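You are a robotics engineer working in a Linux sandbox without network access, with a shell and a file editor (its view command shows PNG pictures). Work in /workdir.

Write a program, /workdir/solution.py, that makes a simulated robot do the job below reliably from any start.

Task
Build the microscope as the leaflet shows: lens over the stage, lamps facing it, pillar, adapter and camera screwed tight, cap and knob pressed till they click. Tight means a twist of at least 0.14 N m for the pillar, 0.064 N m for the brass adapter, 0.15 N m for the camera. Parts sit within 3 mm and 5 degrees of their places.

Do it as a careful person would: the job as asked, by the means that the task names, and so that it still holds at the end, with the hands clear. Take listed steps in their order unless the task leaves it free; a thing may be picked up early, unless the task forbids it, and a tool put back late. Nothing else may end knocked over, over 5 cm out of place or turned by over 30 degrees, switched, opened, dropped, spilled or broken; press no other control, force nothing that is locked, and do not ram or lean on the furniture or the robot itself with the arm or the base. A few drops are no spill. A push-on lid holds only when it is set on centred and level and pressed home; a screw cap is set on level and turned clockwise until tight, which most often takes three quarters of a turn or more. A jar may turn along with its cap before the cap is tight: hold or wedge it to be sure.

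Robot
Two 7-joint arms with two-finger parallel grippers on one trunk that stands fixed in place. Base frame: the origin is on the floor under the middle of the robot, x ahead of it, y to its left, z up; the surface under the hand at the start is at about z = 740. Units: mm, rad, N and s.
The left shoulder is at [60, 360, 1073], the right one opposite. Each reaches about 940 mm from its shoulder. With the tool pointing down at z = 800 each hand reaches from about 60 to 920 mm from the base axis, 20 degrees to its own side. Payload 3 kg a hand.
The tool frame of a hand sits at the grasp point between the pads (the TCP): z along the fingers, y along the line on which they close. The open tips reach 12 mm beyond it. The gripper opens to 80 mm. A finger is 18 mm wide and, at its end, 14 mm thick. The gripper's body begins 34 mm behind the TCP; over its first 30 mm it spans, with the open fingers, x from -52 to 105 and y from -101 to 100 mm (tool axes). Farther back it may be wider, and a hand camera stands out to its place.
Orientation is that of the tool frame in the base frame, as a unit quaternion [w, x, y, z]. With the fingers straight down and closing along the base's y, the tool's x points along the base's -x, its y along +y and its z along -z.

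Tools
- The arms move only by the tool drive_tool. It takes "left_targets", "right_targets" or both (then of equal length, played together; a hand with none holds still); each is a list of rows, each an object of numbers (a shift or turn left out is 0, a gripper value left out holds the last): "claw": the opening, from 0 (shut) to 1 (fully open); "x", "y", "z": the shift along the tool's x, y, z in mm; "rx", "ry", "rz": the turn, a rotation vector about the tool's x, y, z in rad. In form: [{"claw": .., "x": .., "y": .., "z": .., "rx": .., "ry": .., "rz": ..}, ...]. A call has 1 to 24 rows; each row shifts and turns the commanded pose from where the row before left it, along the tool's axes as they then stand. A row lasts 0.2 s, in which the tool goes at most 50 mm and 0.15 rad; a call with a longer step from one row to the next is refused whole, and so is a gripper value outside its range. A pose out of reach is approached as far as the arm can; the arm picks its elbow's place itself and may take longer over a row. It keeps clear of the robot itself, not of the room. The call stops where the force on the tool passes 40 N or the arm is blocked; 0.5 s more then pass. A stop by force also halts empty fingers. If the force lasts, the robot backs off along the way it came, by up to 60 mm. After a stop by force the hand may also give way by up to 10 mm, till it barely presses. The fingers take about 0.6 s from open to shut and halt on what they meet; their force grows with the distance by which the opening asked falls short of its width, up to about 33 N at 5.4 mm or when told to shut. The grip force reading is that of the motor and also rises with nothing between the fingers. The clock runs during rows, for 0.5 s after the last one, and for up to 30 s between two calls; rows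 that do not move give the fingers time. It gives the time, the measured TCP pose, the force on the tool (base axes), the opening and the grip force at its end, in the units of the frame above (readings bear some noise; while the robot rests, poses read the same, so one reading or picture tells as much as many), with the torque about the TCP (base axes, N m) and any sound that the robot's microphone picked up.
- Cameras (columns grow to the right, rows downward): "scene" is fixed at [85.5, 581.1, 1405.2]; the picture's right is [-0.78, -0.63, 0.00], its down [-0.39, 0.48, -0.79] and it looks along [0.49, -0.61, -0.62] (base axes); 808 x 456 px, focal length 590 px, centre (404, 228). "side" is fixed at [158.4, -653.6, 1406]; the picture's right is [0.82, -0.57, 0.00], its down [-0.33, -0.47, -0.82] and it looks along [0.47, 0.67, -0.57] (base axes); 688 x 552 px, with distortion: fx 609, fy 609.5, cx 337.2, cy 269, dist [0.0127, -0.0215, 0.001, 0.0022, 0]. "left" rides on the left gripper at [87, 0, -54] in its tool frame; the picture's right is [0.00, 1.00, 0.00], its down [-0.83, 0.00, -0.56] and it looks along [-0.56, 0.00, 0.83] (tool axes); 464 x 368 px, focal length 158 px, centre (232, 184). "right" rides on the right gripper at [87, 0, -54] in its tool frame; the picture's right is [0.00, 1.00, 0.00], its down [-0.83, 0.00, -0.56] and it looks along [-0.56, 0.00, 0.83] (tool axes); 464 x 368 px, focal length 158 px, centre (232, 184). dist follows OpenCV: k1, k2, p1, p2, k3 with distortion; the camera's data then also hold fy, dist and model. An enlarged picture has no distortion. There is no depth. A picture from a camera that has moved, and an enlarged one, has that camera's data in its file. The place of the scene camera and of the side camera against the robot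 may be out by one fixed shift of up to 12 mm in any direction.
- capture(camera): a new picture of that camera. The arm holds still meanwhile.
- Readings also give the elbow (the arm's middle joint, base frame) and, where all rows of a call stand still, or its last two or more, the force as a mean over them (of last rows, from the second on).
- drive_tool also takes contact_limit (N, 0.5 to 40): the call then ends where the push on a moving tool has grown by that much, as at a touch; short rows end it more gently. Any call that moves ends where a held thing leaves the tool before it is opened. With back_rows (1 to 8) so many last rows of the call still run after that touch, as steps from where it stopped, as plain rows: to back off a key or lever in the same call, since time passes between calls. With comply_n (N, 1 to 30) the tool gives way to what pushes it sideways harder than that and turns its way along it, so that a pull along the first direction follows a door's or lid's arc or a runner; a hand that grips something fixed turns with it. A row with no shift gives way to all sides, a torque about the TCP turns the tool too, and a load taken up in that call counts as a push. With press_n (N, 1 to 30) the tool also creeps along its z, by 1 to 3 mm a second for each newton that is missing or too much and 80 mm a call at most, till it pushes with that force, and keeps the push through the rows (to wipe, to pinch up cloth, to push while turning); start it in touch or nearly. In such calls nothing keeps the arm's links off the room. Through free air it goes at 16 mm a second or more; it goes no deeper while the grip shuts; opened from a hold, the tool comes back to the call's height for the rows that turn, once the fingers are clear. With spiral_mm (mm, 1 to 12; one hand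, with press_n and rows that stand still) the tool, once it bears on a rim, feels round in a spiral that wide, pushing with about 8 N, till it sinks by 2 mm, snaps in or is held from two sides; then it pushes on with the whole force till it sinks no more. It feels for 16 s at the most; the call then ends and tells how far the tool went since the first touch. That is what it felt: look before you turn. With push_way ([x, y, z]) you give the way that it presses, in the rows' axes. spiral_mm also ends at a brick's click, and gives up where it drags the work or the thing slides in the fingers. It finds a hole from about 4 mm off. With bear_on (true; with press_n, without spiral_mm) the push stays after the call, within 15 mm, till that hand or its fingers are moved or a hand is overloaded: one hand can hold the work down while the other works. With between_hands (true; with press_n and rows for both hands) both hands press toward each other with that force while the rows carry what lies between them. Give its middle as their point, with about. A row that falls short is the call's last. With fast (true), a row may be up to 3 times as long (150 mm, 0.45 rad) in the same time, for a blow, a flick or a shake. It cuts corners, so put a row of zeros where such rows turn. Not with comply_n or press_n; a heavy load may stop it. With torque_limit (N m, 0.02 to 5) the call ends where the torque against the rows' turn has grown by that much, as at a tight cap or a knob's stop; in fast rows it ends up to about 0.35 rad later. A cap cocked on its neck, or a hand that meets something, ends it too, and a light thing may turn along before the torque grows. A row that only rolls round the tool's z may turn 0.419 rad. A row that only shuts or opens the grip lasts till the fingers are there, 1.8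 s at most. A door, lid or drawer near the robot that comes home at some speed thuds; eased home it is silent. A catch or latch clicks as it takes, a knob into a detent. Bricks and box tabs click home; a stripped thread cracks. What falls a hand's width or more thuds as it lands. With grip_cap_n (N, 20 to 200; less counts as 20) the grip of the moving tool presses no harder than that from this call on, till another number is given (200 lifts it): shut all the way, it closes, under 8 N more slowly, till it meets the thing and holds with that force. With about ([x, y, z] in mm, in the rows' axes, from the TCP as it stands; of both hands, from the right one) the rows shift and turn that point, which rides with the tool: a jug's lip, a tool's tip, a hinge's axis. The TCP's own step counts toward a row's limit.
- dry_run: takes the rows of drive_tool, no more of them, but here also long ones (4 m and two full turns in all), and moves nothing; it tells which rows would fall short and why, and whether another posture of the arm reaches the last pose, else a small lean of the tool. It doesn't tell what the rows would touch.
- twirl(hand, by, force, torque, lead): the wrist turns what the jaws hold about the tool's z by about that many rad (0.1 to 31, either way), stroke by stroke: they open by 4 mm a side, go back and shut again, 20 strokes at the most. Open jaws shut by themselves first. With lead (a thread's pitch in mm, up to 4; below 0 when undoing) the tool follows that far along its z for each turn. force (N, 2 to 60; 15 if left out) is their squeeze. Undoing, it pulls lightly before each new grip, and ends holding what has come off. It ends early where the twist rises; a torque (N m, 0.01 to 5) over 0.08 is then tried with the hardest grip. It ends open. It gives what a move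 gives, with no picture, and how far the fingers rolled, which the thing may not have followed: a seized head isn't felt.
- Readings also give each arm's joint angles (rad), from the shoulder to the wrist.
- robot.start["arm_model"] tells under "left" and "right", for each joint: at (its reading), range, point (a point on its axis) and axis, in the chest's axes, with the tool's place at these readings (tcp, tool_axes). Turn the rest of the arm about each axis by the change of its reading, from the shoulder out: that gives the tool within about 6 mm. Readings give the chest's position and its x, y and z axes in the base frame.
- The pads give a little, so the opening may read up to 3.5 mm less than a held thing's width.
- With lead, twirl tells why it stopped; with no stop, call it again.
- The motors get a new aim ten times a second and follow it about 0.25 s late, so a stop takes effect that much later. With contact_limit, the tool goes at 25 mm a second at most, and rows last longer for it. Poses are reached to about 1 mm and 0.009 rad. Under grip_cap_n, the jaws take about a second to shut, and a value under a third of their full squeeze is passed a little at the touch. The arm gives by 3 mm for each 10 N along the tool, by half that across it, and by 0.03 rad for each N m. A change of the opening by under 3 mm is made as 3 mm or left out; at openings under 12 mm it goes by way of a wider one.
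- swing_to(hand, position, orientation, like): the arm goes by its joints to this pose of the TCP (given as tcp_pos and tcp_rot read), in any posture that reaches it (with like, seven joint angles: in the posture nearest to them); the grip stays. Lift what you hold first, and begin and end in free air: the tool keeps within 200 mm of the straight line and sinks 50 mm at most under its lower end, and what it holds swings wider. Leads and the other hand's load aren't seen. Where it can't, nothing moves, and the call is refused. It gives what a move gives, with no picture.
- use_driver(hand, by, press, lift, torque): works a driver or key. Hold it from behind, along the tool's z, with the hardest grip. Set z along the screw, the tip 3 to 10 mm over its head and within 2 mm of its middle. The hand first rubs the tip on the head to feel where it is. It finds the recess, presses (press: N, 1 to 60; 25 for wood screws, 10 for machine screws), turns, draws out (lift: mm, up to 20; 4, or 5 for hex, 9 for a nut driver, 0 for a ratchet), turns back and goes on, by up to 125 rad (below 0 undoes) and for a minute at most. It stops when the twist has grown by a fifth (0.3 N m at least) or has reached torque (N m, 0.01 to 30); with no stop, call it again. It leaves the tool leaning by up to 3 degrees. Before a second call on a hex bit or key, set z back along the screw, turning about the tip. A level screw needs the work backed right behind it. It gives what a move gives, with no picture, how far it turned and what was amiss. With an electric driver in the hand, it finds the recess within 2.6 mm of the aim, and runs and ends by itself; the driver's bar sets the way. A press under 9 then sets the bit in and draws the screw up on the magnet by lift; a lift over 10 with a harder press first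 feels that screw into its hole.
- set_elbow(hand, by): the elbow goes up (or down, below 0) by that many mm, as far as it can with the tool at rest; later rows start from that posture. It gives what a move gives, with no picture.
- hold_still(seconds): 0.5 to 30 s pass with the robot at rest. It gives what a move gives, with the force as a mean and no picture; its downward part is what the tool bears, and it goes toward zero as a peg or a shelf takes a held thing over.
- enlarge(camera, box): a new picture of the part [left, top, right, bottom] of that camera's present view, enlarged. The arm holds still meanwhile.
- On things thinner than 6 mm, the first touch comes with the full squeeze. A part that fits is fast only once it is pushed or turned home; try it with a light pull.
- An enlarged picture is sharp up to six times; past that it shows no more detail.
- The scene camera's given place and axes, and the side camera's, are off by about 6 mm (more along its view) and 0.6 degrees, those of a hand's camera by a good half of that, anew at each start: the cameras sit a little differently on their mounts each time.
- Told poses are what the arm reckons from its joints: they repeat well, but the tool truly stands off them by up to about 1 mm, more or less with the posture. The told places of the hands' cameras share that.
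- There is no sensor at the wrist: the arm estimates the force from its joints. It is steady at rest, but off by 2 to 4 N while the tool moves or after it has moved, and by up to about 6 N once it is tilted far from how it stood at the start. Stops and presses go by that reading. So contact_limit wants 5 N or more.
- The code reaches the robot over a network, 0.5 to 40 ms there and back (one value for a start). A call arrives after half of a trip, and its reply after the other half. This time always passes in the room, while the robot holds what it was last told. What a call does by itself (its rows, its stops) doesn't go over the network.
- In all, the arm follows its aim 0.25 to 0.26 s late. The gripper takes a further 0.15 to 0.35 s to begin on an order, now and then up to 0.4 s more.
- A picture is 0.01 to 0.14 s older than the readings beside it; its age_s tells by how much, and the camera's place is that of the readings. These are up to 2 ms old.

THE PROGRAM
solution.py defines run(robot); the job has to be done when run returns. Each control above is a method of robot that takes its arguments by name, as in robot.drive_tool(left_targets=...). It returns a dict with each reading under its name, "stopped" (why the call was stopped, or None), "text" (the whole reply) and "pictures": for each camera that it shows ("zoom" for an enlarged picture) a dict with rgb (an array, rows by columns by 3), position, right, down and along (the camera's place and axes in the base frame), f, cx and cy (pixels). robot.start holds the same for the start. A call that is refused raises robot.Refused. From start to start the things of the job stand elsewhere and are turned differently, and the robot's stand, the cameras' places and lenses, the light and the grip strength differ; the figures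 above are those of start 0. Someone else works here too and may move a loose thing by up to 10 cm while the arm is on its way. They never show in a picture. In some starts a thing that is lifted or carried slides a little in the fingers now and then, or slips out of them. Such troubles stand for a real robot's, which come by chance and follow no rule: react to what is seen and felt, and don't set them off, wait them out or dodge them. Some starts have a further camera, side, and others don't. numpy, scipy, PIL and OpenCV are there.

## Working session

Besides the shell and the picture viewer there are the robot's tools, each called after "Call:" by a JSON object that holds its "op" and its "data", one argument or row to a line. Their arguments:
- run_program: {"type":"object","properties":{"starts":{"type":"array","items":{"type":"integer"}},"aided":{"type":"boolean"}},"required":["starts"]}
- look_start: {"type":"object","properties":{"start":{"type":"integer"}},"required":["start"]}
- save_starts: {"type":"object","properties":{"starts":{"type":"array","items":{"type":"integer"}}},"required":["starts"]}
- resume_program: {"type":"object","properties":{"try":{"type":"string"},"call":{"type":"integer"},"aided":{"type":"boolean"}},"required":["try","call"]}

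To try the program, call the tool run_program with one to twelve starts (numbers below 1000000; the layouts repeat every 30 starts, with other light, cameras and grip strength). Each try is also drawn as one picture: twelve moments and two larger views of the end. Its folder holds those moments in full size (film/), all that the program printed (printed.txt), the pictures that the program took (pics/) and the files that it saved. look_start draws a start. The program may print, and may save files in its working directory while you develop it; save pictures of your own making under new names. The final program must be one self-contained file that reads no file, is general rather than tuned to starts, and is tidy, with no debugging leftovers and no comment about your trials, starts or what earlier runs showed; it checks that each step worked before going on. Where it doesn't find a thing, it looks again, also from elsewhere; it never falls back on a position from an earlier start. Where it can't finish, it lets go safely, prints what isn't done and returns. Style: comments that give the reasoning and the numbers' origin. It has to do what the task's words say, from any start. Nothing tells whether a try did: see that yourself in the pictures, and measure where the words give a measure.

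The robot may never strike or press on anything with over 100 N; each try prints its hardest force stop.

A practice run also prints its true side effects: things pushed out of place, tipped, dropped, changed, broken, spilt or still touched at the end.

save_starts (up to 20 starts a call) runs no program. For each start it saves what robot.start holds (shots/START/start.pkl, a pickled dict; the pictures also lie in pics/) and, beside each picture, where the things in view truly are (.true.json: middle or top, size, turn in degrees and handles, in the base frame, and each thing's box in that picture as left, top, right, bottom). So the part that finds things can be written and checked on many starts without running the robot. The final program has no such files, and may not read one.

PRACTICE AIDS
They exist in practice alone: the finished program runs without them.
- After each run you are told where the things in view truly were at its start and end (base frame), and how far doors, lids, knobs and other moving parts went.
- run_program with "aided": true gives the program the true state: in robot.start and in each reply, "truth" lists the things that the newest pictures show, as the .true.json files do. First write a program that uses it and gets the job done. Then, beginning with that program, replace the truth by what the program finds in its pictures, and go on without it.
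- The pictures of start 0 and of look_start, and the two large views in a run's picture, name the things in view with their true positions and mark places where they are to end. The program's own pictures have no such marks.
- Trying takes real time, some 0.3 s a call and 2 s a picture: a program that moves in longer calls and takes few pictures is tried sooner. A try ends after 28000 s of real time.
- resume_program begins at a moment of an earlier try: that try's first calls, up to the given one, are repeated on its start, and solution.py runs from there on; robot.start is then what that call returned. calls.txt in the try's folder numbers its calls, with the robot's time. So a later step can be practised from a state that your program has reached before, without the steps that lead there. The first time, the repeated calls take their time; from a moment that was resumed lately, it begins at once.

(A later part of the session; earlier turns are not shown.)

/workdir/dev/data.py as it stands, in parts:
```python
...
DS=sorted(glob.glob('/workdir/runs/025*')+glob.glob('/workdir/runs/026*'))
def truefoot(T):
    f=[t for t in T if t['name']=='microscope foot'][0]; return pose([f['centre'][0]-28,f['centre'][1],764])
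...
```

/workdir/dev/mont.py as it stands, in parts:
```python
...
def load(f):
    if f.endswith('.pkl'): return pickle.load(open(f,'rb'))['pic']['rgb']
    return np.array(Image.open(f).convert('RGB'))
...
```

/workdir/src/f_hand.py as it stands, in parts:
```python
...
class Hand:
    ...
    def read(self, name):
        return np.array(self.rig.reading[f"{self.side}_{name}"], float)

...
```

```bash
cd /workdir && cat src/f_hand.py src/g_look.py src/h_bench.py
```

```text
# ----------------------------------------------------------------------------
# Moving the arms. The robot keeps clear of itself only, so each move is checked
# here against all that is known to stand in the room.
# ----------------------------------------------------------------------------

FREE_AIR = 25.0  # room kept around a swinging hand, whose path is known only roughly
HORIZON = 60.0   # room beyond this is not told apart
ROW_SHIFT, ROW_TURN, ROWS = 40.0, 0.14, 24  # just under what drive_tool takes
PARKING = {"left": (400, 500, 1150), "right": (400, -500, 1150)}  # out of the other hand's way and view
# The robot's platform with its mast and the two arms' bases.
TRUNK = Model([Box((-200, 190), (-520, 520), (0, 745), BLACK), Cylinder(90, 740, 1800, BLACK, frame=pose((-50, 0, 0)))]
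              + [Cylinder(190, 740, 1000, LIGHT, frame=pose((60, y, 0))) for y in (360, -360)])


class Trouble(Exception):
    """Something went wrong that a new look and a new try may mend."""


class Rig:
    """The robot, its newest readings, and the things in the room."""

    def __init__(self, robot):
        self.robot, self.reading = robot, dict(robot.start)
        self.random = np.random.default_rng(0)
        self.things = [Thing("trunk", TRUNK, np.eye(4))]
        self.hands = left, right = Hand(self, "left"), Hand(self, "right")
        left.other, right.other = right, left

    def call(self, control, **arguments):
        try:
            reply = getattr(self.robot, control)(**arguments)
        except self.robot.Refused as reason:
            raise Trouble(f"{control} was refused: {reason}") from None
        self.reading.update(reply)
        for hand in self.hands:
            if hand.held:
                hand.held.pose = hand.pose @ hand.hold
        return reply

    def rest(self, seconds=0.6):
        """The arms settle within about a second of a move's last row."""
        self.call("hold_still", seconds=seconds)

    def known(self, but=()):
        return [thing for thing in self.things if thing.pose is not None and thing not in but]


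def room_left(points, wanted, tools, things):
    """For each tool pose, the least gap between the things and points that ride with the tool."""
    tools = np.asarray(tools)
    middle = (points.min(0) + points.max(0)) / 2
    reach = np.linalg.norm(points - middle, axis=1).max() + HORIZON
    middles = tools[:, :3, :3] @ middle + tools[:, :3, 3]
    room = np.full(len(tools), HORIZON)
    for thing in things:
        near = (thing.distance(middles, 0) < reach) & (room > -10)
        if near.any():
            placed = points @ tools[near, :3, :3].transpose(0, 2, 1) + tools[near, None, :3, 3]
            room[near] = np.minimum(room[near], (thing.distance(placed, HORIZON) - wanted).min(1))
    return room


class Hand:
    """One arm with its gripper, its camera, and what it holds."""

    def __init__(self, rig, side):
        self.rig, self.side, self.other = rig, side, None
        chest = pose(rig.reading["chest position"], np.transpose(rig.reading["chest axes"]))
        self.arm = Arm(rig.reading["arm_model"][side], chest)
        self.aim = self.pose              # the commanded pose, from which rows start
        self.wide = rig.reading["pictures"][side]                # the camera's data, not enlarged
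        self.lens = inverse(self.pose) @ camera_pose(self.wide)  # its told pose in the tool frame
        self.mount = np.eye(4)            # its true pose in the told one
        self.cast = np.array([0, 0, 5.1])  # its colour cast and exposure, as MATERIALS counts them
        self.held = self.hold = None      # the thing in the fingers, and its pose in the tool frame

    def read(self, name):
        return np.array(self.rig.reading[f"{self.side}_{name}"], float)

    @property
    def pose(self):
        return pose(self.read("tcp_pos"), Rotation.from_quat(np.roll(self.read("tcp_rot"), -1)).as_matrix())

    @property
    def posture(self):
        return self.read("joint angles")

    @property
    def width(self):
        return float(self.read("width"))

    # ---- Room

    def body(self, tool=None, posture=None, opening=None):
        """The hand and the arm as things, as they stand or as they would."""
        _, points, _ = self.arm.forward((self.posture if posture is None else posture)[None])
        joints, links = points[0, [0, 3, 4, 6]], []
        for a, b, radius in zip(joints, joints[1:], (80, 80, 60)):
            links.append(Cylinder(2 * radius, -0.7 * radius, np.linalg.norm(b - a) + 0.7 * radius, LIGHT,
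                                  frame=pose(a, shortest_turn(Z, b - a))))
        shape = hand_shape(round(self.width if opening is None else opening))[0]
        return [Thing("hand", shape, self.pose if tool is None else tool), Thing("arm", Model(links), np.eye(4))]

    def obstacles(self):
        return self.rig.known(but=[self.held]) + self.other.body()

    def room(self, tools, things, opening=None, load=None):
        """The room left at each pose for the hand, and for a load given as (model, pose in the tool frame)."""
        _, points, wanted = hand_shape(round(self.width if opening is None else opening))
        room = room_left(points, wanted, tools, things)
        if load:
            room = np.minimum(room, room_left(apply(load[1], load[0].shell), 0.0, tools, things))
        return room

    def arm_room(self, postures, things):
        centres, radii = self.arm.links(np.asarray(postures))
        return np.min([(thing.distance(centres, 150) - radii).min(1) for thing in things], axis=0)

    @property
    def load(self):
        return (self.held.model, self.hold) if self.held else None

    def way_out(self, tool, posture, way, things, opening=None, load=None):
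        """The straight path from a pose into free air as (poses, postures), or None if it gets tighter on the way."""
        distances = np.r_[0:20:4, 20:330:12]
        path = np.array([shifted(tool, unit(way) * d) for d in distances])
        room = self.room(path, things, opening, load)
        free = np.flatnonzero(room >= FREE_AIR + 3)
        if not len(free) or room[:free[0] + 1].min() < min(room[0] - 0.7, 1.5):
            return None
        path = path[:free[0] + 1]
        postures = self.arm.follow(posture, path)
        if postures is None:
            return None
        arm_room = self.arm_room(postures, things)
        return (path, postures) if arm_room.min() > min(arm_room[0] - 3, 0) else None

    # ---- Moves

    def drive(self, rows, **options):
        return self._heed(self.rig.call("drive_tool", **{f"{self.side}_targets": rows}, **options))

    def _heed(self, reply):
        """Raise on the stops that nobody asked for; after them the robot aims where it stands."""
        stop = reply["stopped"] or ""
        if "left the tool" in stop:
            self.aim = self.pose
            raise self.lose()
        if "passed its limit" in stop or "blocked" in stop:
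            self.aim = self.pose
            raise Trouble(f"the {self.side} hand ran into something")
        return reply

    def lose(self):
        name = self.held.name if self.held else "load"
        self.held = None
        return Trouble(f"the {name} slipped out of the {self.side} hand")

    def move(self, goal, step=ROW_SHIFT, swivel=ROW_TURN, linger=0, **options):
        """Go straight to a pose. Gives the last reply, whose "stopped" tells whether a limit ended the move."""
        start = self.aim
        shift, spin = goal[:3, 3] - start[:3, 3], turn_vector(start[:3, :3].T @ goal[:3, :3])
        count = max(1, math.ceil(np.linalg.norm(shift) / step), math.ceil(np.linalg.norm(spin) / swivel))
        rows = [dict(zip(("x", "y", "z", "rx", "ry", "rz"),
                         map(float, np.r_[shift @ start[:3, :3] @ turn(spin * i / count), spin] / count)))
                for i in range(count)] + [{}] * linger
        for first in range(0, len(rows), ROWS):
            reply = self.drive(rows[first:first + ROWS], **options)
            if reply["stopped"]:
                self.aim = self.pose
                if "rows' line" in reply["stopped"]:
                    share = (self.aim[:3, 3] - start[:3, 3]) @ shift / max(shift @ shift, 1e-6)
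                    self.aim = pose(start[:3, 3] + share * shift, start[:3, :3] @ turn(share * spin))
                return reply
        self.aim = goal
        gap, twist = pose_gap(self.pose, goal)
        if "out of reach" in reply["text"] and (gap > 4 or twist > 0.05):
            self.aim = self.pose
            raise Trouble(f"the {self.side} hand fell {gap:.0f} mm short of its aim")
        return reply

    def grip(self, opening):
        self.drive([{"claw": min(1.0, opening / FULL_OPENING)}])

    def swing(self, tool, posture):
        quaternion = np.roll(Rotation.from_matrix(tool[:3, :3]).as_quat(), 1)
        reply = self.rig.call("swing_to", hand=self.side, position=tool[:3, 3].tolist(),
                              orientation=quaternion.tolist(), like=posture.tolist())
        self.aim = self.pose if self._heed(reply)["stopped"] else tool
        if pose_gap(self.pose, tool)[0] > 10:
            self.aim = self.pose
            raise Trouble(f"the {self.side} hand did not get where it was sent")

    def back_off(self, first=Z):
        """Leave a tight place in a straight line, the given way if that is clear."""
        things, back = self.obstacles(), -self.aim[:3, 2]
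        for way in (first, Z, back, Z + back, Z - X, -X, Z + Y, Z - Y, Y, -Y):
            found = np.linalg.norm(way) > 0.1 and self.way_out(self.aim, self.posture, way, things, load=self.load)
            if found:
                if len(found[0]) > 1:
                    self.move(found[0][-1], step=25)
                return
        self.move(shifted(self.aim, unit(first) * 60), step=10, contact_limit=10)

    def _leg(self, a, b, things, slack):
        """The way between two postures with all joints in step, as (poses, postures, room); None if it isn't clear."""
        postures = np.linspace(a, b, 3 + int(np.abs(b - a).max() / 0.05))
        tools = self.arm.forward(postures)[0]
        if self.arm_room(postures, things).min() < slack[1]:
            return None
        room = self.room(tools, things, load=self.load)
        return (tools, postures, room) if room.min() >= slack[0] else None

    def _route(self, goal):
        """Clear legs to a posture, by A* over raised copies of both ends and random postures near them."""
        things, ends = self.obstacles(), np.array([self.posture, goal])
        tools = self.arm.forward(ends)[0]
        slack = (min(FREE_AIR - 5, self.room(tools, things, load=self.load).min() - 2),
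                 min(10, self.arm_room(ends, things).min() - 5))
        stops = list(ends) + [self.parked()[1]]
        for tool, posture in zip(tools, ends):
            for way in (Z, Z - X):
                raised = self.arm.follow(posture, [shifted(tool, way * d) for d in (50, 110, 190)])
                stops += [] if raised is None else list(raised)
        for extra in (0, 40):
            blend = self.rig.random.uniform(size=(extra, 1))
            noise = self.rig.random.normal(size=(extra, 7)) * 0.35 - 0.25 * np.eye(7)[1]
            stops += list(np.clip(blend * ends[0] + (1 - blend) * ends[1] + noise, self.arm.low, self.arm.high))
            queue, reached = [(0.0, 0.0, 0, 0)], {}
            while queue and 1 not in reached:
                _, cost, stop, before = heapq.heappop(queue)
                leg = stop not in reached and (stop == 0 or self._leg(stops[before], stops[stop], things, slack))
                if leg:
                    reached[stop] = reached[before] + [leg] if stop else []
                    for i, posture in enumerate(stops):
                        so_far = cost + np.linalg.norm(posture - stops[stop]) + 0.2
                        heapq.heappush(queue, (so_far + np.linalg.norm(goal - posture), so_far, i, stop))
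            if 1 in reached:
                return reached[1]
        raise Trouble(f"no clear way for the {self.side} arm")

    def travel(self, tool, posture):
        """Go through free air to a pose, in swings so short that a straight path would be clear as well."""
        self.back_off()
        swings = []
        for tools, postures, room in self._route(posture):
            places, first = tools[:, :3, 3], 0
            while first < len(places) - 1:
                last = len(places) - 1
                while last > first + 1:
                    chord = np.linspace(places[first], places[last], last - first + 1)
                    bulge = np.linalg.norm(places[first:last + 1] - chord, axis=1)
                    if (bulge < 0.7 * room[first:last + 1]).all():
                        break
                    last -= 1
                swings.append((tools[last], postures[last]))
                first = last
        for stop in swings[:-1] + [(tool, posture)]:
            self.swing(*stop)

    @functools.lru_cache(maxsize=None)
    def parked(self):
        tool = pose(PARKING[self.side], tool_axes(0))
        return tool, self.arm.solve([tool])[0][0]

    def park(self):
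        if pose_gap(self.pose, self.parked()[0])[0] > 20:
            self.travel(*self.parked())
# ----------------------------------------------------------------------------
# Looking. Only the hand cameras are used: they get close, and what is measured
# with a hand's own camera shares that arm's errors, which then cancel.
# ----------------------------------------------------------------------------

LOOK_DISTANCES = (165, 210, 270, 340, 420)
SHARPEST_ZOOM = 6


def snap(hand, points, border):
    """A picture from where the hand stands, enlarged to the points and a border (mm) around them."""
    wide = hand.wide
    local = apply(inverse(hand.pose @ hand.lens @ hand.mount), points)
    depth = np.maximum(local[:, 2:], 20.0)
    pixels, pad = wide["f"] * local[:, :2] / depth + [wide["cx"], wide["cy"]], wide["f"] * border / depth
    size = np.array(wide["rgb"].shape[1::-1], float)
    low, high = np.clip((pixels - pad).min(0), 0, size), np.clip((pixels + pad).max(0), 0, size)
    span = size * max(((high - low) / size).max(), 1 / SHARPEST_ZOOM)
    corner = np.clip((low + high - span) / 2, 0, size - span)
    reply = hand.rig.call("enlarge", camera=hand.side, box=[round(v) for v in np.r_[corner, corner + span]])
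    return View(reply["pictures"]["zoom"], hand)


def aimed(hand, target, yaw, tilt, distance):
    """The tool pose from which the camera looks straight at the target."""
    axes = tool_axes(yaw, tilt)
    return pose(target - axes @ apply(hand.lens, Z * distance), axes)


def take_stand(hand, tools, costs, subject=None):
    """Go to the cheapest of the poses that is in free air and in reach, counting what it hides of the subject."""
    things = hand.obstacles()
    order = np.argsort(costs)
    best = (math.inf, None, None)
    for batch in np.array_split(order, math.ceil(len(order) / 12)):
        if costs[batch[0]] > best[0]:
            break
        batch = batch[hand.room(tools[batch], things, load=hand.load) >= FREE_AIR + 3]
        for i, postures in zip(batch, hand.arm.solve(tools[batch]) if len(batch) else []):
            for posture in postures[:1]:
                cost = costs[i] + hand.arm.strain(posture) + 0.15 * np.abs(posture - hand.posture).max()
                if subject:
                    cost += 4 * hidden_share(subject, apply(tools[i], EYE), things)
                if cost < best[0] and hand.arm_room([posture], things)[0] > 15:
                    best = (cost, tools[i], posture)
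    if best[1] is None:
        raise Trouble(f"no place for the {hand.side} hand to look from")
    hand.travel(*best[1:])
    hand.rig.rest()


def hidden_share(subject, eye, things):
    points, normals, areas, _ = subject.model.samples
    points, normals = apply(subject.pose, points), normals @ subject.pose[:3, :3].T
    weights = areas * np.maximum((normals * unit(eye - points)).sum(1), 0)
    return weights @ hidden(points, eye, [thing for thing in things if thing is not subject]) / weights.sum()


def look_from(hand, target, yaw, tilt, distance):
    """Stand for a look at a point, as near as can be to the given direction and distance."""
    options = np.array(list(itertools.product((0, -0.2, 0.2, -0.4, 0.4, -0.7, 0.7), (0, -0.15, 0.15, -0.3),
                                              (0, 30, 60, 100, 150))))
    tools = np.array([aimed(hand, target, *(option + [yaw, tilt, distance])) for option in options])
    take_stand(hand, tools, np.abs(options) @ [4, 8, 0.015])


def close_up(hand, thing, earlier=(), border=18.0):
    """A near picture of a thing, from another side than the earlier views."""
    middle = thing.middle
    options = np.array(list(itertools.product(np.arange(-180, 180, 15) * DEG, (0, 0.3, -0.25), LOOK_DISTANCES)))
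    options = options[options[:, 2] > 1.9 * thing.model.radius]
    tools = np.array([aimed(hand, middle, *option) for option in options])
    costs = options[:, 2] / 120 + 0.8 * np.abs(options[:, 1] - 0.1)
    for view in earlier:
        costs += 2.5 * np.maximum(np.cos(options[:, 0] - heading(middle - view.pose[:3, 3])), 0)
    take_stand(hand, tools, costs, thing)
    return snap(hand, apply(thing.pose, thing.model.shell), border)
# ----------------------------------------------------------------------------
# Finding things on the bench
# ----------------------------------------------------------------------------

TABLE_HEIGHT = 740.0  # roughly, from the task; the foot's measured pose takes over once it is found
PART_AREA = ((-185, -390), (285, 400))  # where parts can lie, in the foot's frame
FAINT = 0.08  # merit under which a part counts as not seen
KIT = [("camera", CAMERA), ("cap", CAP), ("adapter", ADAPTER), ("focus arm", FOCUS_ARM), ("pillar", PILLAR),
       ("disc", DISC), ("lens", LENS), ("sleeve", SLEEVE), ("lamp", LAMP), ("lamp", LAMP), ("knob", KNOB)]


@functools.lru_cache(maxsize=None)
def resting_attitudes(model):
    """On each of its six sides, every 20 degrees; a part that leans on the board's edge is found from these."""
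    found = []
    for down, yaw in itertools.product((-Z, Z, X, -X, Y, -Y), range(0, 360, 20)):
        attitude = turn(Z * yaw * DEG) @ shortest_turn(down, -Z)
        if all(model.twist(attitude, other) > 0.15 for other in found):
            found.append(attitude)
    return found


class Bench:
    """The foot with all that is fixed around it, the leaflet, and the parts."""

    def __init__(self, rig):
        self.rig = rig
        self.foot, self.board, self.table = Thing("foot", FOOT), Thing("board", WORK_BOARD), Thing("table", TABLE)
        self.leaflet = Thing("leaflet", LEAFLET, margin=2.0)
        self.parts = [Thing(name, model) for name, model in KIT]
        self.fixed = [self.foot, self.board, self.table, self.leaflet]
        rig.things += self.fixed + self.parts

    def scenery(self, but=()):
        return [thing for thing in self.fixed + self.parts if thing.pose is not None and thing not in but]

    def floor(self, points):
        """The height of the table, the board, the pedestal or the foot under each point."""
        local = apply(inverse(self.board.pose), points[..., :2] @ np.eye(2, 3) + self.board.pose[2, 3] * Z)
        height = np.full(local.shape[:-1], TABLE_TOP)
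        for solid, top in zip(WORK_BOARD.solids[:2] + FOOT.solids[:1], (BOARD_TOP, BOARD_TOP + 8, 0)):
            local[..., 2] = top - 1
            height[solid.distance(apply(solid.back, local)) < 0] = top
        return height + self.board.pose[2, 3]

    def find_level(self, model, views, box, height, yaws, step):
        """Pose and merit of a large thing that stands level at a known height."""
        evidence = Evidence(views, [])
        guesses = sweep(evidence, model, [turn(Z * yaw) for yaw in yaws], box,
                        lambda points: np.full(points.shape[:-1], height), step, 4)
        return max((climb(evidence.judge(model, guess), guess, model.middle, (step, step, 1, 0, 0, 0.05), self.rig.random)
                    for guess in guesses), key=lambda entry: entry[0])

    def candidates(self, part, views, box, count):
        """Where the part may lie within a box, by its colours: (merit, pose), the best first."""
        model, evidence, found = part.model, Evidence(views, self.scenery(but=[part])), []

        def merit(poses):
            points = model.samples[0][::2] @ poses[:, :3, :3].transpose(0, 2, 1) + poses[:, None, :3, 3]
            gap = (points[..., 2] - self.floor(points)).min(1)
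            return judge(poses) - 0.015 * np.maximum(gap - 2, 0) - 0.03 * np.maximum(-gap - 1, 0)

        step, swivel = float(np.clip(model.radius / 7, 4, 8)), min(0.25, 9 / model.radius)
        for guess in sweep(evidence, model, resting_attitudes(model), box, self.floor, step, count):
            judge = evidence.judge(model, guess)
            found.append(climb(merit, guess, model.middle, [4] * 3 + [swivel] * 3, self.rig.random))
        return sorted(found, key=lambda entry: -entry[0])

    def assign(self, parts, views, box):
        """Find the parts in the views. A small part's shape fits into a larger one's outline, so whichever
        explains the most goes first, and those that wanted the same place look again."""
        def best(part):
            merit, at = self.candidates(part, views, box, 8)[0]
            return merit * part.model.samples[2].sum(), merit, at

        for part in parts:
            part.pose = None
        waiting = {part: best(part) for part in parts}
        while waiting:
            part = max(waiting, key=lambda p: waiting[p][0])
            _, merit, at = waiting.pop(part)
            part.merit = merit
            if merit > FAINT:
                part.pose, part.margin = at, 3.0
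                for other, (_, _, wanted) in waiting.items():
                    if part.distance(apply(wanted, other.model.shell), 5).min() < 2:
                        waiting[other] = best(other)
```

```bash
cd /workdir && cat dev/load.py dev/rec.py dev/data.py dev/ll.sh solution.py /tmp/t.py
```

```text
import glob,sys,time,pickle
for _f in sorted(glob.glob('/workdir/src/*.py')): exec(compile(open(_f).read(),_f,'exec'))
np.set_printoptions(precision=2,suppress=True,linewidth=200)
"""recording proxy and replay (development only)"""
import pickle,cv2,numpy as np,time
class Rec:
    def __init__(s,robot,quiet=False):
        s.r=robot; s.start=robot.start; s.Refused=robot.Refused; s.f=open('calls.pkl','wb'); s.n=0; s.put('start',{},robot.start); s.logf=open('log.txt','w'); s.t=0; s.cpu=time.process_time()
    def put(s,name,args,rep):
        r=dict(rep)
        if 'pictures' in r:
            keep=r['pictures'] if name in('enlarge','capture','start') else {}
            r['pictures']={k:{**v,'rgb':cv2.imencode('.png',v['rgb'])[1]} for k,v in keep.items()}
        pickle.dump((name,args,r),s.f); s.f.flush()
    def log(s,*a): print('[%d t%.0f]'%(s.n,s.t),*a,file=s.logf,flush=True)
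    def __getattr__(s,name):
        def f(**k):
            try: rep=getattr(s.r,name)(**k)
            except s.Refused as x:
                s.put(name,k,{'refused':str(x)}); s.log('REFUSED',name,str(x)[:200]); raise
            s.n+=1; s.t=rep.get('time',s.t); s.put(name,k,rep); return rep
        return f
def calls(d):
    out=[]
    with open(d+'/calls.pkl','rb') as f:
        while True:
            try: c=pickle.load(f)
            except EOFError: break
            out.append(c)
    return out
def pics(r):
    for p in r.get('pictures',{}).values():
        if p['rgb'].ndim<3: p['rgb']=cv2.imdecode(p['rgb'],1)
    return r
class Fake:
    class Refused(Exception): pass
    def __init__(s,start): s.start=pics(start)
"""load a collection run"""
import sys; sys.path.insert(0,'/workdir/dev'); exec(open('/workdir/dev/load.py').read())
from rec import *
from mont import mont
def dataset(d):
    C=calls(d); rig=Rig(Fake(C[0][2])); tags,T=pickle.load(open(d+'/tags.pkl','rb')); tg={t[0]:t[1:] for t in tags}; out=[]; n=0
    for name,args,r in C[1:]:
        if 'refused' in r: continue
        n+=1; rig.reading.update(r)
        if n in tg:
            h=rig.hands[args['camera']=='right']; v=View(list(pics(r)['pictures'].values())[0],h); v.tag=tg[n]; v.truth=r.get('truth',[]); out.append(v)
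    return rig,out,T
def overlay(v,things,scenery=(),gamma=0.7,col=(255,0,255),im=None):
    if im is None: im=np.ascontiguousarray((255*(v.rgb/255.)**gamma).astype('u1'))
    for t in things:
        P=v.edges_near(t,list(scenery),1)[0]
        for q in v.project(P)[0]: cv2.circle(im,(int(q[0]*16),int(q[1]*16)),12,col,-1,cv2.LINE_AA,4)
    return im
DS=sorted(glob.glob('/workdir/runs/025*')+glob.glob('/workdir/runs/026*'))
def truefoot(T):
    f=[t for t in T if t['name']=='microscope foot'][0]; return pose([f['centre'][0]-28,f['centre'][1],764])
NAMES={'stage disc':DISC,'dimmer knob':KNOB,'pillar':PILLAR,'height sleeve':SLEEVE,'focus arm':FOCUS_ARM,'pillar cap':CAP,'zoom lens':LENS,'brass adapter':ADAPTER,'camera':CAMERA,'lamp':LAMP}
def calibrated(d):
    rig,V,T=dataset(d); foot=Thing('foot',FOOT,truefoot(T)); fit_edges(foot,[v for v in V if v.tag[0]=='foot'],[],(10,10,10,.01,.01,.1),(14,10,7,5,3,2,1.5,1.2,1),True)
    return rig,V,T,foot

TN={'disc':'stage disc','knob':'dimmer knob','sleeve':'height sleeve','cap':'pillar cap','lens':'zoom lens','adapter':'brass adapter'}
def bench(d):
    rig,V,T=dataset(d); B=Bench(rig); B.foot.pose=truefoot(T)
    fit_edges(B.foot,[v for v in V if v.tag[0]=='foot'],[],(10,10,10,.01,.01,.1),(14,10,7,5,3,2,1.5,1.2,1),True); B.board.pose=B.table.pose=B.foot.pose
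    lf=[t for t in T if t['name']=='microscope leaflet'][0]; a=(lf['yaw']+90)*DEG; B.leaflet.pose=pose([*lf['centre'][:2],740],turn(Z*a))@pose([-96.5,0,0])
    return rig,V,T,B
d=$(ls -d /workdir/runs/* | tail -1); echo $d; cat $d/log.txt | sed -e 's/left_mean force: \[[^]]*\] | right_mean force: \[[^]]*\]//' -e "s/'//g" -e 's/; the commanded pose is now the measured one/ CM/' -e 's/\.0\([],]\)/\1/g'; tail -1 $d/calls.txt
import sys; sys.path.insert(0,'/workdir/dev')
exec(open('/workdir/dev/load.py').read())
from rec import Rec
import traceback
def run(robot):
    R=Rec(robot); rig=Rig(R); log=R.log
    try: collect(R,rig,log)
    except Exception: log(traceback.format_exc())
def collect(R,rig,log):
    fog=Thing('fog',Model([Box((250,700),(-1000,1000),(600,935),MAT),Box((700,1200),(-1000,1000),(600,1015),MAT)]),np.eye(4)); rig.things.append(fog)
    T={}
    def note():
        for t in rig.reading.get('truth',[]): T[t['name'],tuple(t.get('centre',[]))]=t
    note(); tags=[]
    for h,sg in zip(rig.hands,(1,-1)):
        look_from(h,np.array([580,sg*60,750.]),-sg*0.5,0,520); rig.call('capture',camera=h.side); note(); tags.append((R.n,'over')); 
        if sg==1: h.park()
    f=[t for t in T.values() if t['name']=='microscope foot'][0]; F=pose([f['centre'][0]-28,f['centre'][1],764])
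    foot=Thing('foot',FOOT,F); rig.things+=[foot,Thing('board',WORK_BOARD,F),Thing('table',TABLE,F)]
    fog.model=Model([Box((-200,215),(-1000,1000),(-100,165),MAT),Box((0,100),(-330,330),(0,300),MAT,frame=pose((185,0,-24),turn(Y*27*DEG)))]); fog.pose=F
    for h,sg in ((rig.hands[1],-1),(rig.hands[0],1)):
        h.other.park()
        for yaw,tilt,d in ((40,0,340),(0,25,400),(0,-30,320),(-45,10,340),(-95,0,340)):
            look_from(h,foot.middle,sg*yaw*DEG,tilt*DEG,d); snap(h,apply(F,FOOT.shell),15); tags.append((R.n,'foot')); note()
            if tilt==25: snap(h,apply(F,[[x,y,z] for x,z in((200,-24),(380,240)) for y in(-310,310)]),0); tags.append((R.n,'leaflet')); note()
        for yaw,cells in ((-45,((-70,90),(-70,270),(145,270),(145,90))),(25,((145,90),(145,270),(-70,270),(-70,90)))):
            for x,y in cells:
                c=apply(F,[x,sg*y,-10]); look_from(h,c,sg*yaw*DEG,-8*DEG,340)
                snap(h,c+np.array([[a,b,0] for a in(-110,110) for b in(-100,100)]),0); tags.append((R.n,'survey')); note()
    rig.things.remove(fog)
    lf=[t for t in T.values() if t['name']=='microscope leaflet'][0]; log(lf)
    a=(lf['yaw']+90)*DEG; rig.things.append(Thing('leaflet',LEAFLET,pose([*lf['centre'][:2],740],turn(Z*a))@pose([-96.5,0,0]),margin=10))
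    parts=[]; seen=set()
    for t in T.values():
        if t['name'] in('stage disc','dimmer knob','pillar','height sleeve','focus arm','pillar cap','zoom lens','brass adapter','camera','lamp'):
            if any(np.linalg.norm(np.array(t['centre'])-p.middle)<5 for p in parts): continue
            s=np.array(t['size'])/2
            if t['tilt']>45: s=np.array([s.max(),s.max(),s[0]])
            p=Thing(t['name'],Model([Box((-s[0],s[0]),(-s[1],s[1]),(-s[2],s[2]),LIGHT)]),pose(t['centre'],turn(Z*t['yaw']*DEG))); parts.append(p)
    rig.things+=parts
    for h,sg in ((rig.hands[0],1),(rig.hands[1],-1)):
        h.other.park()
        for p in sorted(parts,key=lambda p:p.middle[0]):
            if (p.middle[1]-F[1,3]*0.5)*sg>0:
                vs=[]
                for k in range(2):
                    vs.append(close_up(h,p,vs)); tags.append((R.n,p.name,p.middle.tolist()))
    pickle.dump((tags,list(T.values())),open('tags.pkl','wb')); log('done cpu',time.process_time()-R.cpu)
exec(open('dev/data.py').read())
for d in DS[int(sys.argv[1])::2]:
    rig,V,T,B=bench(d); F=B.foot.pose; L=B.leaflet.pose
    vs=[v for v in V if v.tag[0] in('leaflet','survey')]
    m,at=B.find_level(LEAFLET_ON_MAT,vs,apply(F,[[180,-170,0],[360,170,0]])[:,:2],F[2,3]-25,np.arange(-24,25,3)*DEG,8); B.leaflet.pose=at
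    msg=d[-2:]+' leaf %.2f %s'%(m,(inverse(L)@at)[:3,3].round())
    s=fit_edges(B.leaflet,vs,B.scenery(),(8,8,1,.002,.01,.03),(10,7,5,3,2,1.5)); e=inverse(L)@B.leaflet.pose
    msg+=' %.2f %s %s'%(s,e[:3,3].round(),np.degrees(turn_vector(e[:3,:3])).round(1)); t0=time.time()
    B.assign(B.parts,vs,apply(F,np.c_[PART_AREA,[0,0]])[:,:2])
    for p in B.parts:
        if p.pose is None: msg+=' %s NONE %.2f|'%(p.name[:4],p.merit); continue
        t=min((t for t in T if t['name']==TN.get(p.name,p.name)),key=lambda t:np.linalg.norm(p.middle-t['centre']))
        tl=np.degrees(angle_between(p.pose[:3,2],Z)); te=abs(tl-t['tilt']); te=min(te,abs(180-tl-t['tilt'])) if p.name=='sleeve' else te
        msg+=' %s %.2f e%.0f t%.0f|'%(p.name[:2],p.merit,np.linalg.norm(p.middle-t['centre']),te)
    print(msg,'%.0fs'%(time.time()-t0),flush=True)
```

View /workdir/start0/pics/000_scene.png

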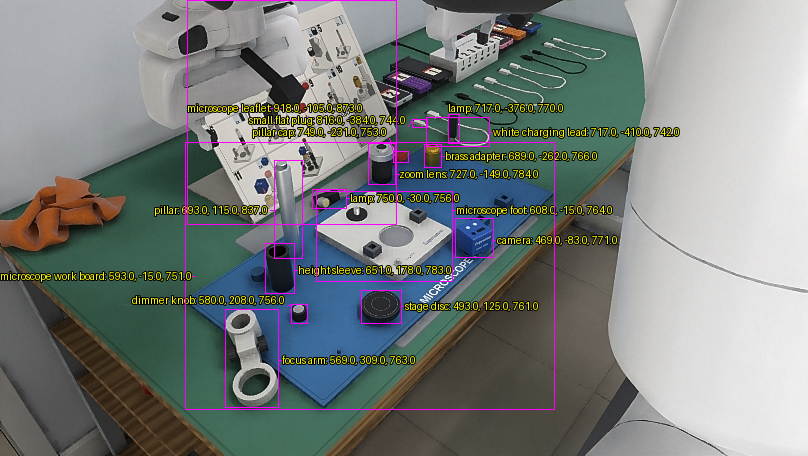

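```bash
cd /workdir && cat dev/mont.py | head -30; ls runs | tr '\n' ' '; cat > /tmp/p.py <<'E'
exec(open('dev/data.py').read())
for d in DS:
    tags,T=pickle.load(open(d+'/tags.pkl','rb')); F=truefoot(T)
    p=[t for t in T if t['name']=='pillar'][0]
    print(d[-11:],np.array(p['centre'])-F[:3,3],p['tilt'],p['yaw'])
E
OMP_NUM_THREADS=1 python3 /tmp/p.py
```

```text
import sys,pickle,numpy as np,cv2
from PIL import Image
def load(f):
    if f.endswith('.pkl'): return pickle.load(open(f,'rb'))['pic']['rgb']
    return np.array(Image.open(f).convert('RGB'))
def mont(ims,cols,out,gamma=1,scale=1,labels=None):
    H=max(i.shape[0] for i in ims);W=max(i.shape[1] for i in ims); rows=(len(ims)+cols-1)//cols
    M=np.zeros((rows*H,cols*W,3),np.uint8)
    for k,i in enumerate(ims):
        i=np.ascontiguousarray((255*(i/255.)**gamma).astype(np.uint8))
        if labels: cv2.putText(i,labels[k],(4,16),0,0.5,(255,255,0),1)
        M[(k//cols)*H:(k//cols)*H+i.shape[0],(k%cols)*W:(k%cols)*W+i.shape[1]]=i
    if scale!=1: M=cv2.resize(M,None,fx=scale,fy=scale,interpolation=cv2.INTER_AREA if scale<1 else cv2.INTER_CUBIC)
    Image.fromarray(M).save(out)
if __name__=='__main__':
    cols=int(sys.argv[1]); g=float(sys.argv[2]); sc=float(sys.argv[3]); fs=sys.argv[4:]
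    mont([load(f) for f in fs],cols,'/workdir/pics/a.png',g,sc,[f.split('/')[-1][:-4] for f in fs])
def rect(pic,o,a,b,ra,rb,res,grid=10,gamma=0.7):
    """resample a picture on the plane o+u*a+v*b, with a grid"""
    u=np.arange(ra[0],ra[1],res); v=np.arange(rb[1],rb[0],-res)
    P=np.array(o,float)+u[None,:,None]*np.array(a,float)+v[:,None,None]*np.array(b,float)-pic['position']
    z=P@pic['along']; x=pic['cx']+pic['f']*(P@pic['right'])/z-0.5; y=pic['cy']+pic['f']*(P@pic['down'])/z-0.5
    im=cv2.remap(pic['rgb'],x.astype('f4'),y.astype('f4'),cv2.INTER_CUBIC)
    im=(255*(im/255.)**gamma).astype('u1'); ov=im.copy()
    for g in range(int(np.ceil(ra[0]/grid))*grid,int(ra[1]),grid):
        c=int(round((g-ra[0])/res)); cv2.line(ov,(c,0),(c,im.shape[0]),(255,0,0) if g==0 else (255,255,0),1)
    for g in range(int(np.ceil(rb[0]/grid))*grid,int(rb[1]),grid):
        c=int(round((rb[1]-g)/res)); cv2.line(ov,(0,c),(im.shape[1],c),(255,0,0) if g==0 else (255,255,0),1)
    im=cv2.addWeighted(im,0.65,ov,0.35,0)
    for g in range(int(np.ceil(ra[0]/grid/2))*grid*2,int(ra[1]),grid*2): cv2.putText(im,str(g),(int((g-ra[0])/res)-8,10),0,0.35,(255,0,255),1)
003_start8 004_start0 005_start19 006_start19 007_start15 008_start2 009_start5 010_start5 011_start7 012_start17 013_start17 014_start17 015_start17 016_start11 016_start17 016_start5 017_start5 018_start5 019_start5 020_start5 021_start5 022_start5 023_start5 024_start37 025_start37 025_start38 026_start31 026_start34 026_start39 026_start44 026_start46 026_start52 026_start54 026_start56 026_start57 026_start59 025_start37 [113. 130.  73.] 0 -90.0
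025_start38 [113. 130.  73.] 0 -90.0
026_start31 [113. 130.  73.] 0 -90.0
026_start34 [113. 130.  73.] 0 -90.0
026_start39 [113. 130.  73.] 0 -90.0
026_start44 [113. 130.  73.] 0 -90.0
026_start46 [113. 130.  73.] 0 -90.0
026_start52 [113. 130.  73.] 0 -90.0
026_start54 [113. 130.  73.] 0 -90.0
026_start56 [113. 130.  73.] 0 -90.0
026_start57 [113. 130.  73.] 0 -90.0
026_start59 [113. 130.  73.] 0 -90.0
```

```bash
cd /workdir && cat > /tmp/p.py <<'E'
import json,glob,numpy as np
N=['stage disc','dimmer knob','pillar','height sleeve','focus arm','pillar cap','zoom lens','brass adapter','camera','lamp']
for s in range(30):
    T={}
    for f in glob.glob(f'shots/{s}/**/*.true.json',recursive=True):
        j=json.load(open(f)); j=j if isinstance(j,list) else j.get('things',j)
        for t in j:
            if 'centre' in t: T[t['name'],tuple(t['centre'])]=t
    T=list(T.values()); f=[t for t in T if t['name']=='microscope foot'][0]; F=np.array([f['centre'][0]-28,f['centre'][1],764])
    o='%2d F%d,%d '%(s,F[0],F[1])
    for n in N:
        for t in T:
            if t['name']==n:
                c=np.array(t['centre'])-F; o+='%s %d,%d%s|'%(n.split()[-1][:3],c[0],c[1],(' t%d'%t['tilt']) if t['tilt']>2 else '')
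    print(o)
E
python3 /tmp/p.py
```

```text
 0 F580,-15 dis -87,140|kno 0,223|pil 113,130|sle 71,193|arm -11,324 t8|cap 169,-216 t26|len 147,-134|ada 109,-247|cam -111,-68|lam 170,-15 t96|lam 137,-361|
 1 F530,85 dis -87,140|kno -16,290|pil 113,130|sle 127,244|arm -1,215|cap -128,-301|len 220,-61 t65|ada 178,-328|cam 40,-128|lam -153,-131 t99|lam 153,-271 t90|
 2 F480,85 dis -87,140|kno -113,216|pil 113,130|sle 196,254|arm 24,227|cap 150,-316 t27|len -48,-142|ada 162,-227|cam 60,-149|lam -148,30 t95|lam 83,-261 t90|
 3 F680,135 dis -87,140|kno -30,280|pil 113,130|sle 162,228|arm 78,310|cap 110,-320 t21|len 160,-135|ada -152,-272 t17|cam 29,-149|lam -140,83 t105|lam -115,-201 t90|
 4 F530,-15 dis -87,140|kno -117,270|pil 113,130|sle 181,211|arm 27,251|cap 86,-300|len 214,-131 t85|ada 113,-205|cam -134,-28|lam -51,-117 t90|lam -122,-286 t90|
 5 F480,85 dis -87,140|kno 10,299|pil 113,130|sle 189,195|arm -1,215|cap 188,-207|len 113,-130|ada 98,-203|cam 19,-154|lam -128,-52 t90|lam 197,-311 t68|
 6 F580,-65 dis -87,140|kno -87,308|pil 113,130|sle 110,264|arm -1,215|cap -145,-238 t23|len 67,-130|ada 93,-246|cam -6,-152|lam -142,100 t90|lam 200,-280 t68|
 7 F630,-15 dis -87,140|kno -43,319 t30|pil 113,130|sle 225,215 t90|arm -1,215|cap 99,-209|len 175,-51 t94|ada 178,-245 t17|cam -125,-82|lam -45,-149 t90|lam -155,-260 t90|
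 8 F530,135 dis -87,140|kno -22,290|pil 113,130|sle 148,201|arm -1,215|cap 204,-305|len 218,-85 t85|ada 230,-231 t180|cam -136,-58|lam 99,-152 t90|lam 87,-232 t90|
 9 F580,-15 dis -87,140|kno 19,272|pil 113,130|sle 219,253 t90|arm -1,215|cap 115,-319 t21|len -116,-40|ada 204,-315|cam 136,-168|lam -109,69 t90|lam -74,-215|
10 F580,-65 dis -87,140|kno 119,306|pil 113,130|sle 72,205|arm -116,250|cap -123,-280|len 157,-127|ada 207,-299|cam -135,-97|lam 179,26 t90|lam 114,-329|
11 F630,-15 dis -87,140|kno -82,306|pil 113,130|sle 109,294|arm -1,215|cap 133,-254|len 104,-175|ada 201,-296|cam -110,47|lam 33,-117 t90|lam 139,-338|
12 F630,-15 dis -87,140|kno -132,283|pil 113,130|sle 239,232|arm -4,304|cap 183,-284|len -118,-25|ada 179,-219 t17|cam -5,-137|lam -138,-149 t90|lam -121,-309 t106|
13 F580,35 dis -87,140|kno -134,220|pil 113,130|sle 195,233|arm 47,240|cap 199,-303|len 60,-124|ada 118,-233|cam -33,-154|lam 177,-112 t75|lam 108,-279 t90|
14 F580,-15 dis -87,140|kno 50,271|pil 113,130|sle 213,278 t90|arm -64,291|cap 168,-260 t30|len 138,-137|ada 97,-298|cam -113,-50|lam -33,-143 t90|lam -109,-230 t90|
15 F480,35 dis -87,140|kno -63,249|pil 113,130|sle 161,284|arm 50,329 t5|cap 116,-236|len -128,-61|ada 115,-323 t19|cam 131,-169|lam -153,78 t94|lam -142,-237|
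16 F580,35 dis -87,140|kno -111,327 t90|pil 113,130|sle 197,231|arm -1,215|cap 90,-233|len 108,-151|ada 201,-262 t90|cam -30,-126|lam -119,3 t90|lam -144,-226|
17 F580,35 dis -87,140|kno -53,264|pil 113,130|sle 73,192|arm 47,271|cap 139,-330|len -120,5|ada 93,-217|cam 33,-134|lam -161,-120 t95|lam 171,-201|
18 F480,-15 dis -87,140|kno -46,287|pil 113,130|sle 147,277|arm 27,218|cap -141,-221 t31|len 212,-4 t85|ada 120,-254|cam -106,-74|lam 14,-127 t90|lam -131,-282 t90|
19 F580,-65 dis -87,140|kno -113,323 t23|pil 113,130|sle 124,232|arm -5,250|cap 203,-255|len -123,45|ada 185,-201|cam 54,-130|lam -138,-110 t90|lam -104,-250 t90|
20 F580,85 dis -87,140|kno 5,299|pil 113,130|sle 68,294|arm -116,262|cap -124,-221|len 113,-130|ada 146,-291|cam -109,-22|lam 173,20 t101|lam -120,-286 t90|
21 F580,85 dis -87,140|kno -108,282|pil 113,130|sle 191,249|arm 51,277|cap 186,-235|len 222,-59 t68|ada 201,-305|cam 141,-141|lam -146,176 t92|lam -151,-197|
22 F530,85 dis -87,140|kno -40,282|pil 113,130|sle 222,226 t90|arm 33,193|cap 97,-225|len 217,-4 t85|ada 178,-306 t16|cam 180,-58 t17|lam -93,-103 t90|lam -147,-244|
23 F580,-15 dis -87,140|kno -149,236 t24|pil 113,130|sle 84,287|arm -1,215|cap 158,-290|len -134,-177|ada 189,-221|cam 26,-119|lam -50,-121 t90|lam 80,-314 t104|
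24 F630,-65 dis -87,140|kno -157,210 t90|pil 113,130|sle 125,232|arm 8,278|cap 197,-329|len -113,-107|ada 195,-251|cam 212,-155 t90|lam -96,-11 t90|lam 122,-214 t90|
25 F630,-15 dis -87,140|kno 57,319 t30|pil 113,130|sle 125,286|arm -47,306|cap 84,-317 t24|len 64,-143|ada 142,-200|cam -158,-187 t16|lam 5,148 t90|lam 184,-267 t90|
26 F580,35 dis -87,140|kno -105,330 t90|pil 113,130|sle 219,241 t90|arm 61,303|cap 88,-217|len 127,-118|ada 181,-259 t15|cam -148,8 t27|lam -54,-110 t90|lam -138,-277 t105|
27 F630,-15 dis -87,140|kno -85,295|pil 113,130|sle 110,284|arm 6,260|cap 149,-301|len 128,-147|ada -170,-253 t90|cam -4,-153|lam -148,-145 t72|lam -152,-198|
28 F530,85 dis -87,140|kno -106,260|pil 113,130|sle 212,287 t90|arm -15,311|cap 125,-314 t32|len 159,-170|ada 117,-247|cam -134,-74|lam 185,-109 t90|lam -134,-257 t90|
29 F580,35 dis -87,140|kno -33,303|pil 113,130|sle 127,254|arm -1,215|cap -142,-279 t28|len 210,53 t62|ada 206,-262|cam -18,-130|lam -139,-147 t90|lam 144,-326|
```

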